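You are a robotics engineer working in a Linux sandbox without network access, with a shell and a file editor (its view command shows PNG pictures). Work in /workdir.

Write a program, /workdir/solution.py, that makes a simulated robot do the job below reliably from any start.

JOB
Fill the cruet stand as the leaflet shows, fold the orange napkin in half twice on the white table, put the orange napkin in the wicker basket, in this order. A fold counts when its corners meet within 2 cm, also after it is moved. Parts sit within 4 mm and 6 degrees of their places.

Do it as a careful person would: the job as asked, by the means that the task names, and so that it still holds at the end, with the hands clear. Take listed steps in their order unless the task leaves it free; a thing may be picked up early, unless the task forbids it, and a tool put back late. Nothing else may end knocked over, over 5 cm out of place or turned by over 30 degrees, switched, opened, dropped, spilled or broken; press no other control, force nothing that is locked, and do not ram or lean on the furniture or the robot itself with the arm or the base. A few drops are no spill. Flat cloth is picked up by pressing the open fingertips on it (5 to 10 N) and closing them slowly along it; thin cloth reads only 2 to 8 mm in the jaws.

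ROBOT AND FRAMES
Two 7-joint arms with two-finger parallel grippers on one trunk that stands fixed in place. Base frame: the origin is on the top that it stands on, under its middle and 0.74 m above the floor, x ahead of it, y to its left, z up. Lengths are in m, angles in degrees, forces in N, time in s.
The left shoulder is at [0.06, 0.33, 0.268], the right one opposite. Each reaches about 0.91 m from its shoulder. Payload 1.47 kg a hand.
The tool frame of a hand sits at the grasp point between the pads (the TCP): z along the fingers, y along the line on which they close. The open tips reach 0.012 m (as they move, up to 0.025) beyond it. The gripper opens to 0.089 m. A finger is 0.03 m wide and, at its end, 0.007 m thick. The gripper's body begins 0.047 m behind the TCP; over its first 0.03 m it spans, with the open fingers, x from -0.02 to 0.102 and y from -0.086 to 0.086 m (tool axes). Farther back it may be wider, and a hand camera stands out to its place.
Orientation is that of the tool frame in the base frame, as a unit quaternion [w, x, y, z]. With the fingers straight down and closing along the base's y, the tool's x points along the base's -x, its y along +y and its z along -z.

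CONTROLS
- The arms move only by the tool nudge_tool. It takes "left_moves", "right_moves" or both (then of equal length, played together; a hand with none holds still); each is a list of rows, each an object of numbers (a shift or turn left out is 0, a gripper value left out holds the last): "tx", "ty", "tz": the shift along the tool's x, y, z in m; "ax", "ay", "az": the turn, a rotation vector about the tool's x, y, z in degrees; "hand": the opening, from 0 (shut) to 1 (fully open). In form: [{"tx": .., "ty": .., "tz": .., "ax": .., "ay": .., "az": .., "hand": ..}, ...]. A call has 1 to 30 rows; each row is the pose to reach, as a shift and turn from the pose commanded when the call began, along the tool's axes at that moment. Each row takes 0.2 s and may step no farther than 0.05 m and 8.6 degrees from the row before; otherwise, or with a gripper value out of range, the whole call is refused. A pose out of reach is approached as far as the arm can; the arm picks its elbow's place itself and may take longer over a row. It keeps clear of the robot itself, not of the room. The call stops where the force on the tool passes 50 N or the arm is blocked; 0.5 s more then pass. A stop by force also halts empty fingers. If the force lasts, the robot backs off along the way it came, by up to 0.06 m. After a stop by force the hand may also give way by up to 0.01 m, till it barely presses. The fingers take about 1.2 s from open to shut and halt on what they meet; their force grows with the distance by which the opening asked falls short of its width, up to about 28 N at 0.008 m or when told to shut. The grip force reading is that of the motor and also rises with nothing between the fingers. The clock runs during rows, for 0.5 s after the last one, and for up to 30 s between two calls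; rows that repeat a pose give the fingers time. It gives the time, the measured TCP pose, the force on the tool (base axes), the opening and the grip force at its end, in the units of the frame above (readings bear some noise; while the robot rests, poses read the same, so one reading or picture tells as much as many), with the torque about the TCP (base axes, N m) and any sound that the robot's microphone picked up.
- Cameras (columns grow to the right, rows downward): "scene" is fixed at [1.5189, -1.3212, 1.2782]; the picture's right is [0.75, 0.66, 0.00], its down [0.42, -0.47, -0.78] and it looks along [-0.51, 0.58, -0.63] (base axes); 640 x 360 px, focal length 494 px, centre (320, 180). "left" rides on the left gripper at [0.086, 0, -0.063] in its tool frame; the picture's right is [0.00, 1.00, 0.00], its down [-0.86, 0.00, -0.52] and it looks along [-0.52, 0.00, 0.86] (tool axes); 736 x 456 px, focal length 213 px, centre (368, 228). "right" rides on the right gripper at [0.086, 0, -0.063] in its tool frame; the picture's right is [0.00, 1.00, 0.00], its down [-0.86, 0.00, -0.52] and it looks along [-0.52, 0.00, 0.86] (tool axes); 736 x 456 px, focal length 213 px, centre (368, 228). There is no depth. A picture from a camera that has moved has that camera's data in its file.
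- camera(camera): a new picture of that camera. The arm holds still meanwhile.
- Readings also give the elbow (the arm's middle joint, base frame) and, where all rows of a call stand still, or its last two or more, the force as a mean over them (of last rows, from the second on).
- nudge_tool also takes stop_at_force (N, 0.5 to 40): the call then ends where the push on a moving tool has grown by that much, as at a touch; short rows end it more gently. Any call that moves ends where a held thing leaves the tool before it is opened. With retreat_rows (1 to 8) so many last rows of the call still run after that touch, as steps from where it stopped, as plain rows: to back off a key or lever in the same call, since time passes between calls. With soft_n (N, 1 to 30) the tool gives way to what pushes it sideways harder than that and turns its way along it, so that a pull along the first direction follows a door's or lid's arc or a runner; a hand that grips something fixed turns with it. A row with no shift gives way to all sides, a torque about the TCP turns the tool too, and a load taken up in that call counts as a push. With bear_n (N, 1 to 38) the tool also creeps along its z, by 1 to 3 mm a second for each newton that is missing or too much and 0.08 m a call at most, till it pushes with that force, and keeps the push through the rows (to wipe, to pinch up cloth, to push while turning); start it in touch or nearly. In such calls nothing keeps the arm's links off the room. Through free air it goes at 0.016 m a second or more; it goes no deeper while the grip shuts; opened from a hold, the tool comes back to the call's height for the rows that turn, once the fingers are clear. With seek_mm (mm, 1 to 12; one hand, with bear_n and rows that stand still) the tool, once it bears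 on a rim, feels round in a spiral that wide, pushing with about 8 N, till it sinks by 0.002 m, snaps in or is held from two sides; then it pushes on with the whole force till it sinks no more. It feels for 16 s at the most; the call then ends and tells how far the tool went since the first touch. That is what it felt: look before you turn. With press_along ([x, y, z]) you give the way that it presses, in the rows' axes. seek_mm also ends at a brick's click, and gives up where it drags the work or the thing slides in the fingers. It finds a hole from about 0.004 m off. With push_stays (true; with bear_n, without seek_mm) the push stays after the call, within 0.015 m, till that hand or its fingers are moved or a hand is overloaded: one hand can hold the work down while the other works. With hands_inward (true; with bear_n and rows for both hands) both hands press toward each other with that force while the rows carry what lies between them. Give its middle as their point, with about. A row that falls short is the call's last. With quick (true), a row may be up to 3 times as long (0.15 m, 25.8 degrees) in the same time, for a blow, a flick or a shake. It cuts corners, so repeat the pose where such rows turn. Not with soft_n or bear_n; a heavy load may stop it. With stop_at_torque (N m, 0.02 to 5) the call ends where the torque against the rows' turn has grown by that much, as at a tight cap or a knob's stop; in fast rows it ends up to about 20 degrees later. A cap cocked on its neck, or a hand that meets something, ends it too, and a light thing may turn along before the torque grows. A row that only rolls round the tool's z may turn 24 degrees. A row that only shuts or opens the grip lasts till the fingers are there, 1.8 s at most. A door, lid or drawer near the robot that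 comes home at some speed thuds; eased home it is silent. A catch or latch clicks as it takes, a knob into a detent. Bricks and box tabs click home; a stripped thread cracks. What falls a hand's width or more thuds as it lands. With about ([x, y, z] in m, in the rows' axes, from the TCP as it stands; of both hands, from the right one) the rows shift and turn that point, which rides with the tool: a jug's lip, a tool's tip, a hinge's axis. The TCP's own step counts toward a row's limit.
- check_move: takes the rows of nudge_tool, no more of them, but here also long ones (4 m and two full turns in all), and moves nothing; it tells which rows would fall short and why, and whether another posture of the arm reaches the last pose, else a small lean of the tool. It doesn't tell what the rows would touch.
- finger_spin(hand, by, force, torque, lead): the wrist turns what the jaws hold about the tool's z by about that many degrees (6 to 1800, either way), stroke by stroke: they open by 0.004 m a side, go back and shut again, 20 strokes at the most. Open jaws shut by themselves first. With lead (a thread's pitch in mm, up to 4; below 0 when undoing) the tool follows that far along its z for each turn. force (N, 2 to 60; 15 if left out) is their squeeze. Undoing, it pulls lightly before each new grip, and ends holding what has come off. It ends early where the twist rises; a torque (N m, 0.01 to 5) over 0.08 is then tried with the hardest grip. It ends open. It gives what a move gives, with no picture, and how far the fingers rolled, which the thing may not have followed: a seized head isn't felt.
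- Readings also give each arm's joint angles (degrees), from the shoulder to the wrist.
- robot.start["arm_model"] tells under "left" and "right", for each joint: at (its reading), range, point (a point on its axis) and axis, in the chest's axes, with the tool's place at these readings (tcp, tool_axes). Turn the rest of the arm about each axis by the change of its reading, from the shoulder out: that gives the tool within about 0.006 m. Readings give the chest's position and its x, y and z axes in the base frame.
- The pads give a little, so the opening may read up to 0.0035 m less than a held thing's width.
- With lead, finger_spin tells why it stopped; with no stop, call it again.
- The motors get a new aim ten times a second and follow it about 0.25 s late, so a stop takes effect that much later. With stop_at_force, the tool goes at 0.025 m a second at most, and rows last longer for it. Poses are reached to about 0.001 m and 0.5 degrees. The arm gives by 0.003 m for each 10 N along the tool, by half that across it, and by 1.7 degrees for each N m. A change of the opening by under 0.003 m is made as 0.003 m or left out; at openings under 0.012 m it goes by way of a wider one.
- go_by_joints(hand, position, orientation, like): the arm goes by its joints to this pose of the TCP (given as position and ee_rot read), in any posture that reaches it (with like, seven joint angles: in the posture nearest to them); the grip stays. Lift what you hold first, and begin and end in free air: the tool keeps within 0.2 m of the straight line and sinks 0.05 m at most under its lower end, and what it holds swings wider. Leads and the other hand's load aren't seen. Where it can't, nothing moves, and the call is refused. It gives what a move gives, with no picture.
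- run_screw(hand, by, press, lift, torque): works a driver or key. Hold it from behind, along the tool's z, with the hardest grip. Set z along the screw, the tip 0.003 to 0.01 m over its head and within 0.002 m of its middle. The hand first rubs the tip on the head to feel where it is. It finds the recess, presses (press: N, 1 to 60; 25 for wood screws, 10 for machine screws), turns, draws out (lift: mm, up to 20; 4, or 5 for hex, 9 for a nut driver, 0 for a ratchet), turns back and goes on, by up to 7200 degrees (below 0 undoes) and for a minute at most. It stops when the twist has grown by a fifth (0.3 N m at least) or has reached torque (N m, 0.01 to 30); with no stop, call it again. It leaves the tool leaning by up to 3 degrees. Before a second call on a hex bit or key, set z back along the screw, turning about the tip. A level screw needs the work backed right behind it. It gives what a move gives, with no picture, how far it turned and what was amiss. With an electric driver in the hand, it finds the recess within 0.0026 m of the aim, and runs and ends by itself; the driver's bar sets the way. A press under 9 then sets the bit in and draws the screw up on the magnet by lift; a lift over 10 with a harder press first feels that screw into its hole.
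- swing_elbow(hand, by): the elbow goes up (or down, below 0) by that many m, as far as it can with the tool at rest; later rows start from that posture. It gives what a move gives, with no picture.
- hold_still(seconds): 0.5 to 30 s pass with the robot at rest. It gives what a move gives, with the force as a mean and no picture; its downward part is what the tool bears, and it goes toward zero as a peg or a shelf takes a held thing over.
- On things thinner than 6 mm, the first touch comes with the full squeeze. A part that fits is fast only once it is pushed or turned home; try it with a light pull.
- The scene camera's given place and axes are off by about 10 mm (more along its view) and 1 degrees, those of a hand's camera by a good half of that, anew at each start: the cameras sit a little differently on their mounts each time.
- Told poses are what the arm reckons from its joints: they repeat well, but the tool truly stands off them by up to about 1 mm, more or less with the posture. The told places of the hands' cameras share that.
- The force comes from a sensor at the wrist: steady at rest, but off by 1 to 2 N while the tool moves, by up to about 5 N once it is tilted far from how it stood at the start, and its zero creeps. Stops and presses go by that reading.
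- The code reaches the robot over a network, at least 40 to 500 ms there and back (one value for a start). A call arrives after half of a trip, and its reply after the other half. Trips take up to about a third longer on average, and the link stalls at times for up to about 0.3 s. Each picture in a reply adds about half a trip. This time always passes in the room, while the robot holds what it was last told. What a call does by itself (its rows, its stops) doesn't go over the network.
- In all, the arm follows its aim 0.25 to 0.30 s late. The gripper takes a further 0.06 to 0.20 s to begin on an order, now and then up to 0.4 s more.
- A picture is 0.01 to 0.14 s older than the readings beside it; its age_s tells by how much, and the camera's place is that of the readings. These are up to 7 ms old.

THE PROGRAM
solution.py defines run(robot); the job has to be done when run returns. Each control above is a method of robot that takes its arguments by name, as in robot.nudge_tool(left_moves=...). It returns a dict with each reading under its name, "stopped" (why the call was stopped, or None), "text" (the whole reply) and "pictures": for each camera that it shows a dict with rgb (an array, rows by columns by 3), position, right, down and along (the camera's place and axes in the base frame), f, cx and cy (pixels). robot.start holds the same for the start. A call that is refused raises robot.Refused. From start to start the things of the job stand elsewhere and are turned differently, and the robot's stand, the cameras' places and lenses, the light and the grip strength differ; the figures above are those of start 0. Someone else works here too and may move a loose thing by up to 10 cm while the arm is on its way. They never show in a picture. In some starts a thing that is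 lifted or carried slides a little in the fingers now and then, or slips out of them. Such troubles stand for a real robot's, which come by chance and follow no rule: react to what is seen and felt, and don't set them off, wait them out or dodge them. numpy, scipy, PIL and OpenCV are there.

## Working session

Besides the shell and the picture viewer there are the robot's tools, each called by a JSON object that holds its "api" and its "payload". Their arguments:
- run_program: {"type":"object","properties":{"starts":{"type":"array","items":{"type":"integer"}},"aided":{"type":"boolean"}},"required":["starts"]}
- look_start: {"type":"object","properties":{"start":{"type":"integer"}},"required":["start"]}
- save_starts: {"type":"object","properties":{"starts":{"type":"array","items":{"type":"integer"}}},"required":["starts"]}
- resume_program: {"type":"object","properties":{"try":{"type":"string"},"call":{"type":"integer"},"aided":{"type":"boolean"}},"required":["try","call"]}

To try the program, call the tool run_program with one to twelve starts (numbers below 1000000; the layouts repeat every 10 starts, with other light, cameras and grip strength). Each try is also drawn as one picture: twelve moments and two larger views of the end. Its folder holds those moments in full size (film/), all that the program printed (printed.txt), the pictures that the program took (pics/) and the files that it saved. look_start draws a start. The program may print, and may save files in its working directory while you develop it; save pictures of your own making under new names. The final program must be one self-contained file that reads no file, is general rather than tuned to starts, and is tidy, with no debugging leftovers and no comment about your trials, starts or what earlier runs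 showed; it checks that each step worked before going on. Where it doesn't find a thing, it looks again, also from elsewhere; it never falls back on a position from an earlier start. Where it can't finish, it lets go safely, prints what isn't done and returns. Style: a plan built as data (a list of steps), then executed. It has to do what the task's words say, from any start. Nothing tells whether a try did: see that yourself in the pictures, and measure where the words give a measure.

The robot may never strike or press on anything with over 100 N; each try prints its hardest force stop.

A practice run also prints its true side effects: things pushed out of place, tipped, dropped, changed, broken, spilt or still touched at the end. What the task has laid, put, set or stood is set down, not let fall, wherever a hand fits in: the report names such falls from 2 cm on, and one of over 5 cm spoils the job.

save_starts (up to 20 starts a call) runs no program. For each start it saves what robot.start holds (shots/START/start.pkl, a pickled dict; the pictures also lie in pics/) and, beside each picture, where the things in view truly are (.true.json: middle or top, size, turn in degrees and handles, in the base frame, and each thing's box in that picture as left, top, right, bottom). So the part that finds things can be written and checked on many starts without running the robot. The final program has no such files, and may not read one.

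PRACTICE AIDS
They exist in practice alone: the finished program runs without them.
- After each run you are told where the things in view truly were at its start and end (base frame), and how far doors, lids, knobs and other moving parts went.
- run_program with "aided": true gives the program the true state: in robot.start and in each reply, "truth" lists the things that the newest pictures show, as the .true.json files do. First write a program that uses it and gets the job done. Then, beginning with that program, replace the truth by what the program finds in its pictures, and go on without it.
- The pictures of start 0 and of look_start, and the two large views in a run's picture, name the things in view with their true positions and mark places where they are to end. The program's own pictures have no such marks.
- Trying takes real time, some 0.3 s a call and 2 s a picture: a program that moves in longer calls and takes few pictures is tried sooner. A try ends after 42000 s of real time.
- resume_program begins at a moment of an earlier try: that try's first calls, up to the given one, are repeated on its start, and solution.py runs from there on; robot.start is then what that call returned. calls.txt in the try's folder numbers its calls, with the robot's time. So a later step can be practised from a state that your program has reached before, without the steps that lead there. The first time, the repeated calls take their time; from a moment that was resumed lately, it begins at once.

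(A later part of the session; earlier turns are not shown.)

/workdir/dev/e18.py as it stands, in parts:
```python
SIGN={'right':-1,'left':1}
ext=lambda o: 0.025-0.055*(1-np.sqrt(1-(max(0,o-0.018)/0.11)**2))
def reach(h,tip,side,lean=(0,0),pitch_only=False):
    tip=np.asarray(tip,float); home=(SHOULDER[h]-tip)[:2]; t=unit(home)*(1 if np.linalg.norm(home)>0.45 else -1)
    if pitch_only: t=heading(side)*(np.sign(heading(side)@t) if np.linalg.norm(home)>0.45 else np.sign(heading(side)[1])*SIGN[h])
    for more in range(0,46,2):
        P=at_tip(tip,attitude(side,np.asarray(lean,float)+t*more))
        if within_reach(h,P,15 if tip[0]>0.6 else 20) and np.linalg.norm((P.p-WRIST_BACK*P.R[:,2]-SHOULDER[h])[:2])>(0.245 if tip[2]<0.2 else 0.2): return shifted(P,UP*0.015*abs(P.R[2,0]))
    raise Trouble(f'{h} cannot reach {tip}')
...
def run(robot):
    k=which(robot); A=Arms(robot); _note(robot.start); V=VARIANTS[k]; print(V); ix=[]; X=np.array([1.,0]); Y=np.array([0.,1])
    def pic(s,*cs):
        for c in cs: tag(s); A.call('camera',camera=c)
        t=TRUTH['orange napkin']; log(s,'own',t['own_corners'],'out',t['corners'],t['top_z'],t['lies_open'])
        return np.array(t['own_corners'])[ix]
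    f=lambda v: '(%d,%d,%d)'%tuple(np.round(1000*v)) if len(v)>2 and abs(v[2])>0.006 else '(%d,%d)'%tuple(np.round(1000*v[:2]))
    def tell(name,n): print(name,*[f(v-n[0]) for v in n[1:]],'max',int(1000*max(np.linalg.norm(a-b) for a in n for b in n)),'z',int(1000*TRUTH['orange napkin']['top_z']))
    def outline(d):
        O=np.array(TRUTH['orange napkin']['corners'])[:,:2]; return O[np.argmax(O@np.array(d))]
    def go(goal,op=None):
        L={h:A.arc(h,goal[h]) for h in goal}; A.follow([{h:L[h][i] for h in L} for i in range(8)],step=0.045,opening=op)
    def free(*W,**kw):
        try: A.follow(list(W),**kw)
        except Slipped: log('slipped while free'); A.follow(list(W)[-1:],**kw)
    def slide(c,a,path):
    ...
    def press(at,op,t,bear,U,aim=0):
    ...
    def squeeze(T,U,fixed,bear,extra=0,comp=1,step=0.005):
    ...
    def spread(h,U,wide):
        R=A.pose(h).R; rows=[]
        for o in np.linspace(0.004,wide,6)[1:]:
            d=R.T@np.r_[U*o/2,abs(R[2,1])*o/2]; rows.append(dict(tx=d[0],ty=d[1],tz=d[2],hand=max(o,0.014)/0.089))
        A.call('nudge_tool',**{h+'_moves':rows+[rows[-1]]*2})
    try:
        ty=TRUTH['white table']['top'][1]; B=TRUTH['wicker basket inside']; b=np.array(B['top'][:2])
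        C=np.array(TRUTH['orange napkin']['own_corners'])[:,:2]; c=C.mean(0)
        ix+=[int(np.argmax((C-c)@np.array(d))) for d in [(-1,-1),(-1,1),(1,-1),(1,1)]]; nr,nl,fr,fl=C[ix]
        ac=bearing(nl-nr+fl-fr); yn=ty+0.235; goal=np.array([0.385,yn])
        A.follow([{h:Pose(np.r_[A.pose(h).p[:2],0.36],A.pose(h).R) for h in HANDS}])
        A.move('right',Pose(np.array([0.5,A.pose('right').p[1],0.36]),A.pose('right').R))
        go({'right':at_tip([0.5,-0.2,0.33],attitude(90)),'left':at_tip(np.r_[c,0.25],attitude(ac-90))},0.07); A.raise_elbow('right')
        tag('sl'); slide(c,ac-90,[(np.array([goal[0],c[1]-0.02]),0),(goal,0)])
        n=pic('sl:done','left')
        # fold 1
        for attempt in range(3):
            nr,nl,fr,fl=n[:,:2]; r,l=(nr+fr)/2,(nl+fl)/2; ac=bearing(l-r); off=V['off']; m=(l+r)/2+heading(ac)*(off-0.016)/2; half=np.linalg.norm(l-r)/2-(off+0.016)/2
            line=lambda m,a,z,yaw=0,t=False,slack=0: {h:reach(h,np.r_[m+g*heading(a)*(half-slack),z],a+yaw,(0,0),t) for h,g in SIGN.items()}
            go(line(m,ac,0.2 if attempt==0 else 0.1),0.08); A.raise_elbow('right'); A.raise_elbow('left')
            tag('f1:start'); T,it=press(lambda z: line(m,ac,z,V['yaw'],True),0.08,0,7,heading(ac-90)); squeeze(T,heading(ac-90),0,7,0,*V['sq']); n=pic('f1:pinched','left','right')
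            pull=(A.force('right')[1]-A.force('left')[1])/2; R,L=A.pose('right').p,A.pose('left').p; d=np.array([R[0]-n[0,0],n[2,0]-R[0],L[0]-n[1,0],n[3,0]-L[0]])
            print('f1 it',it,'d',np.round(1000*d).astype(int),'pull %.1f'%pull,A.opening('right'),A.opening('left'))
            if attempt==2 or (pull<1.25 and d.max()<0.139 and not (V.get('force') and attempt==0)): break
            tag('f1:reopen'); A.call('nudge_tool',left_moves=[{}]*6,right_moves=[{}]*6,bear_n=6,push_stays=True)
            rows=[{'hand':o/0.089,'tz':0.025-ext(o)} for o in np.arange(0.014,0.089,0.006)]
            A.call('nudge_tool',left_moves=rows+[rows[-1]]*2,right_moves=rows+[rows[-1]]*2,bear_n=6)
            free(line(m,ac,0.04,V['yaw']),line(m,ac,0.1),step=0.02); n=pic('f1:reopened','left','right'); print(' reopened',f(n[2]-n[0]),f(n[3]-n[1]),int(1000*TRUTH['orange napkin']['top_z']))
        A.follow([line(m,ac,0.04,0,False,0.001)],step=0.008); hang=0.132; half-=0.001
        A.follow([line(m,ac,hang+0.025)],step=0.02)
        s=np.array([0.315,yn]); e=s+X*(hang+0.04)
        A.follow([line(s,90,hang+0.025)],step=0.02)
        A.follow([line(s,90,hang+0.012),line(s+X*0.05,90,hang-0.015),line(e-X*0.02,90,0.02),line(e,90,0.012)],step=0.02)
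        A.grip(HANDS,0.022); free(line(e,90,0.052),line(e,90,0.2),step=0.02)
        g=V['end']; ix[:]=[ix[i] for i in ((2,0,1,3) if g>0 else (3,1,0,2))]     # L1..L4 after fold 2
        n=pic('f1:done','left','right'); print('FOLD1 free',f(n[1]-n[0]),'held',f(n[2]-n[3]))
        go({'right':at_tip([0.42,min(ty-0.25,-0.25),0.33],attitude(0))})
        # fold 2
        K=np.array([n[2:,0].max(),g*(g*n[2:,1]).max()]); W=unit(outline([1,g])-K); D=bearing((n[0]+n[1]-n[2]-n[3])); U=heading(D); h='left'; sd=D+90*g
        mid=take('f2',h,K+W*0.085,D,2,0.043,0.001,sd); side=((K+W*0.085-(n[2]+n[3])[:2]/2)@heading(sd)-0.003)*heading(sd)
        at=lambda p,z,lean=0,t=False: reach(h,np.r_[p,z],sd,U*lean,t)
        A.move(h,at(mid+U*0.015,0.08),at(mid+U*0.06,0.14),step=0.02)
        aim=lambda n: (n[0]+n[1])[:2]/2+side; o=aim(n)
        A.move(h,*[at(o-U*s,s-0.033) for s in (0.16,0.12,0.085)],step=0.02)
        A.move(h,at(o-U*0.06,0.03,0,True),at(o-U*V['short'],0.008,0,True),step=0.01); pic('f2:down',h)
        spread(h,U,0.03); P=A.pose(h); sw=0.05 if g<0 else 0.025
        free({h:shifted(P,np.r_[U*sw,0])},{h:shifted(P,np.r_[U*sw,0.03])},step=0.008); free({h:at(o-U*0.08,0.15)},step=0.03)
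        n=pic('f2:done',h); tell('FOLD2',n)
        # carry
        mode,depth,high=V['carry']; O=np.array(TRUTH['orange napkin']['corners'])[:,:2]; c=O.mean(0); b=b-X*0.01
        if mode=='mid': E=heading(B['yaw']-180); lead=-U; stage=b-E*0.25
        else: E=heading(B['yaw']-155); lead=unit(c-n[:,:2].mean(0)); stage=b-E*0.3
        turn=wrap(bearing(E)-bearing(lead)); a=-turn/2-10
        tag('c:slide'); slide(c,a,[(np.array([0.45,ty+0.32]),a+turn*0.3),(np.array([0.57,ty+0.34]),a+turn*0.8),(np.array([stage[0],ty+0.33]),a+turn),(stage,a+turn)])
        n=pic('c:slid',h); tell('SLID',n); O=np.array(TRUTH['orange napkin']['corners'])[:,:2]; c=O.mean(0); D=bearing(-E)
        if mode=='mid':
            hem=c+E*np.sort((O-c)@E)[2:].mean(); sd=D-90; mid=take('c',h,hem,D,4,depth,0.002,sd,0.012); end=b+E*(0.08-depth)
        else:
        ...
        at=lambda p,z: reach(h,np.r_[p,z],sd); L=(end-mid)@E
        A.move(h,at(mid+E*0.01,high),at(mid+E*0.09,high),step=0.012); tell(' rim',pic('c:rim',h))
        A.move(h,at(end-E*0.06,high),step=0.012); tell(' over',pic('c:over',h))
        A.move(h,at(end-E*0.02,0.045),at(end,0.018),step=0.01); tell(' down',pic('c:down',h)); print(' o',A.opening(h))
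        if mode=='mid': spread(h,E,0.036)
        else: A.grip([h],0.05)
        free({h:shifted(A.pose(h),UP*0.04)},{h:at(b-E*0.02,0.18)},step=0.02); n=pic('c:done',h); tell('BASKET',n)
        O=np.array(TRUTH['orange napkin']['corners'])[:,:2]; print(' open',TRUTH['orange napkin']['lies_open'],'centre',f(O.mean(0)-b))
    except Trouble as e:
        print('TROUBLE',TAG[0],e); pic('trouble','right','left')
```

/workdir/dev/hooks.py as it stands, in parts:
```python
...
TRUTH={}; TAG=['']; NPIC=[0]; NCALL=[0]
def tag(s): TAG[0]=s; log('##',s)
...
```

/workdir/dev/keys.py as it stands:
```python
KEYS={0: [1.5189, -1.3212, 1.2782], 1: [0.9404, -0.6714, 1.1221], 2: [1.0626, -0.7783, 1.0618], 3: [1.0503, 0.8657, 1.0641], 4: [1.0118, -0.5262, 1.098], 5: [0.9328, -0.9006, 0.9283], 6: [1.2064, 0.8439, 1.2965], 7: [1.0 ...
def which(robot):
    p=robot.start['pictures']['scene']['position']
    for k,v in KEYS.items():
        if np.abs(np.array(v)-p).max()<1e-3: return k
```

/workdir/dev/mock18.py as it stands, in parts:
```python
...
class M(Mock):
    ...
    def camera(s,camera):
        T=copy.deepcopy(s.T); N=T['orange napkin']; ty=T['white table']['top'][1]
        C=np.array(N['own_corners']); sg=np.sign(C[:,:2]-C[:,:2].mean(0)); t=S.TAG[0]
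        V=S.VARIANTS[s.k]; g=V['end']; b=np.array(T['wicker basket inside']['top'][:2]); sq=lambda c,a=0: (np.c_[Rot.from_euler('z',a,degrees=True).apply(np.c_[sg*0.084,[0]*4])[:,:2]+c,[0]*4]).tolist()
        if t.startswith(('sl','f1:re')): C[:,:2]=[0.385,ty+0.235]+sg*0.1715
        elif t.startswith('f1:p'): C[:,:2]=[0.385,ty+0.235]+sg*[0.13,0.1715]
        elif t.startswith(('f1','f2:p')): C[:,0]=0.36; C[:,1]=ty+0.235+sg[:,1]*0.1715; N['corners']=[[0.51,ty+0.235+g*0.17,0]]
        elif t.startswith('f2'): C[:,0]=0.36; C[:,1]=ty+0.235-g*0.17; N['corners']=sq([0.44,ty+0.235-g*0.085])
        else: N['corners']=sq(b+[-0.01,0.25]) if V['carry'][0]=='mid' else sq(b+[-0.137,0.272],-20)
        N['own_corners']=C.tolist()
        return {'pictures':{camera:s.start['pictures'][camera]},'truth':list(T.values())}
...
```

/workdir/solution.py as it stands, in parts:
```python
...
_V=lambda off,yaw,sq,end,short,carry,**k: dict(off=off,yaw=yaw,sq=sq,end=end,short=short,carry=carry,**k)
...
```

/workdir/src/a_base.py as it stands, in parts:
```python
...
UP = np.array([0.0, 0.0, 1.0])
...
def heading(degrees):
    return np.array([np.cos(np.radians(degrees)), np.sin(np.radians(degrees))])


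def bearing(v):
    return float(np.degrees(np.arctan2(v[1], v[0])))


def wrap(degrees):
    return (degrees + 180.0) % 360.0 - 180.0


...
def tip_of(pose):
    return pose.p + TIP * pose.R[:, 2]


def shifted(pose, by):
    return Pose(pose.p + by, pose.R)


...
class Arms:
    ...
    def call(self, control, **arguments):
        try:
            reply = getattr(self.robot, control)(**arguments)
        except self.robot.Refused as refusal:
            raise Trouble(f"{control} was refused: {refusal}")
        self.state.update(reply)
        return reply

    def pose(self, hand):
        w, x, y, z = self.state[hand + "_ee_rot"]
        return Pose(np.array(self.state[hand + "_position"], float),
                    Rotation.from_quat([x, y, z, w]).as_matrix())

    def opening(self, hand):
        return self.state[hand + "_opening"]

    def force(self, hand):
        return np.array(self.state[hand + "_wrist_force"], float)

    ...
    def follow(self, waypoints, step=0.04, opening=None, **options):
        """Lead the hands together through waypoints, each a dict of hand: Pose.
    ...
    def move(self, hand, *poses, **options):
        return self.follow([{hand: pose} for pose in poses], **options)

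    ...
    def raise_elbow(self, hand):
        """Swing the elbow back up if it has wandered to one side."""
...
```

```bash
cd /workdir && python - <<'E'
s=open('dev/e18.py').read()
a=s.index("        # fold 1\n"); b=s.index("        A.follow([line(m,ac,0.04,0,False,0.001)]")
s=s[:a]+'''        # fold 1
        nr,nl,fr,fl=n[:,:2]; r,l=(nr+fr)/2,(nl+fl)/2; ac=bearing(l-r); off=V['off']; m=(l+r)/2+heading(ac)*(off-0.016)/2+X*V['bias']; half=np.linalg.norm(l-r)/2-(off+0.016)/2; op=0.0885
        line=lambda m,a,z,yaw=0,t=False,slack=0: {h:reach(h,np.r_[m+g*heading(a)*(half-slack),z],a+yaw,(0,0),t) for h,g in SIGN.items()}
        go(line(m,ac,0.2),op); A.raise_elbow('right'); A.raise_elbow('left')
        tag('f1:start'); T,it=press(lambda z: line(m,ac,z,V['yaw'],True),op,0,7,heading(ac-90)); squeeze(T,heading(ac-90),0,7,0,0.7,0.004); n=pic('f1:pinched','left','right')
        pull=(A.force('right')[1]-A.force('left')[1])/2; R,L=A.pose('right').p,A.pose('left').p; d=np.array([R[0]-n[0,0],n[2,0]-R[0],L[0]-n[1,0],n[3,0]-L[0]])
        print('f1 it',it,'d',np.round(1000*d).astype(int),'pull %.1f'%pull,A.opening('right'),A.opening('left'))
'''+s[b:]
s=s.replace("goal=np.array([0.385,yn])","goal=np.array([0.375,yn])")
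s=s.replace("g=V['end'];","g=1;").replace("print('FOLD1 free',f(n[1]-n[0]),'held',f(n[2]-n[3]))","print('FOLD1 free',f(n[1]-n[0]),'held',f(n[2]-n[3]))\n        if np.linalg.norm(n[1]-n[0])>0.014: return")
s=s.replace("D,2,0.043,0.001,sd)","D,2,V['depth'],0.001,sd)").replace("V['short']","0.035")
s=s.replace("n=pic('f2:done',h); tell('FOLD2',n)","n=pic('f2:done',h); tell('FOLD2',n)\n        if np.linalg.norm(n[3]-n[0])>0.04: return")
a=s.index("        mode,depth,high=V['carry']"); b=s.index("    except Trouble")
s=s[:a]+'''        t,bear,depth,high=V['carry']; O=np.array(TRUTH['orange napkin']['corners'])[:,:2]; c=O.mean(0); b=b-X*0.005
        E=heading(B['yaw']-180); lead=-U; stage=b-E*0.255; turn=wrap(bearing(E)-bearing(lead)); a=-turn/2-10
        tag('c:slide'); slide(c,a,[(np.array([0.45,ty+0.32]),a+turn*0.3),(np.array([0.57,ty+0.34]),a+turn*0.8),(np.array([stage[0],ty+0.33]),a+turn),(stage,a+turn)])
        n=pic('c:slid',h); tell('SLID',n); O=np.array(TRUTH['orange napkin']['corners'])[:,:2]; c=O.mean(0); D=bearing(-E); n0=n
        hem=c+E*np.sort((O-c)@E)[2:].mean(); sd=D-90; U=-E; op=depth+0.012; mid=hem+U*(depth-op/2)
        at=lambda z: {h:reach(h,np.r_[mid,z],sd,-U*np.degrees(np.arctan(t/(op+0.007))),True)}
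        tag('c:go'); go({h:reach(h,np.r_[mid,0.2],sd)},op); A.raise_elbow(h)
        A.follow([at(0.06),at(0.032)],opening=op,step=0.03); A.follow([at(0.012+ext(op)-0.025)],step=0.008)
        A.call('nudge_tool',left_moves=[{}]*7,bear_n=bear,push_stays=True); pic('c:pressed',h); z=tip_of(A.pose(h))[2]+0.025-ext(op)
        squeeze({h:t},U,1,bear,0,0.7,0.004); n=pic('c:pinched',h); print('c z %.4f'%z,'o',A.opening(h),'moved',*[f(v) for v in n-n0])
        mid=tip_of(A.pose(h))[:2]; A.move(h,reach(h,np.r_[mid,0.04],sd),step=0.008); end=b+E*(0.088-depth)
        at=lambda p,z: reach(h,np.r_[p,z],sd)
        A.move(h,at(mid+E*0.01,high),at(mid+E*0.09,high),step=0.012); tell(' rim',pic('c:rim',h))
        A.move(h,at(end-E*0.06,high),step=0.012); tell(' over',pic('c:over',h))
        A.move(h,at(end-E*0.02,0.045),at(end,0.018),step=0.01); tell(' down',pic('c:down',h)); print(' o',A.opening(h))
        spread(h,E,0.036)
        free({h:shifted(A.pose(h),UP*0.04)},{h:at(b-E*0.02,0.18)},step=0.02); n=pic('c:done',h); tell('BASKET',n)
        O=np.array(TRUTH['orange napkin']['corners'])[:,:2]; print(' open',TRUTH['orange napkin']['lies_open'],'centre',f(O.mean(0)-b))
'''+s[b:]
s=s.replace("print(V);","print(*V.values());")
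open('dev/e19.py','w').write(s)
open('dev/v19.py','w').write('''_V=lambda off,yaw,bias,depth,carry: dict(off=off,yaw=yaw,bias=bias,depth=depth,carry=carry,end=1)
VARIANTS={2:_V(.026,-8.5,0,.043,(0,8,.047,.07)),12:_V(.016,-8.5,0,.043,(.0015,8,.047,.09)),22:_V(.026,-8.5,-.003,.041,(0,8,.06,.07)),32:_V(.026,-8.5,.003,.045,(.0015,8,.06,.09)),
10:_V(.021,-8.5,0,.043,(0,8,.037,.07)),20:_V(.016,-8.5,.003,.045,(.0015,8,.037,.11)),8:_V(.021,-8.5,0,.041,(0,10,.047,.09)),9:_V(.021,-8.5,-.002,.043,(-.0015,8,.047,.07)),
1:_V(.021,-8.5,.002,.045,(0,8,.075,.07)),3:_V(.021,-8.5,0,.043,(0,6,.047,.11)),4:_V(.021,-8.5,.005,.043,(0,8,.027,.09)),5:_V(.021,-8.5,0,.047,(.003,8,.047,.07))}
''')
m=open('dev/mock18.py').read().replace("if V['carry'][0]=='mid' else sq(b+[-0.137,0.272],-20)","").replace("0.385","0.375"); open('dev/mock19.py','w').write(m)
E
cat src/a_base.py dev/keys.py dev/hooks.py dev/v19.py dev/e19.py > solution.py && time python dev/mock19.py
```

```text
2 [] {}
12 [] {}
22 [] {}
32 [] {'c:done J7right': 168}
10 [] {}
20 [] {}
8 [] {}
9 [] {'f2:down l-stand': 13}
1 [] {}
3 [] {'c:done J7left': -168}
4 [] {'c:done J7left': -169, 'c:down l-basket': 9}
5 [] {'c:go l-basket': 14}
real	0m20.291s
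user	0m20.073s
sys	0m0.228s
```

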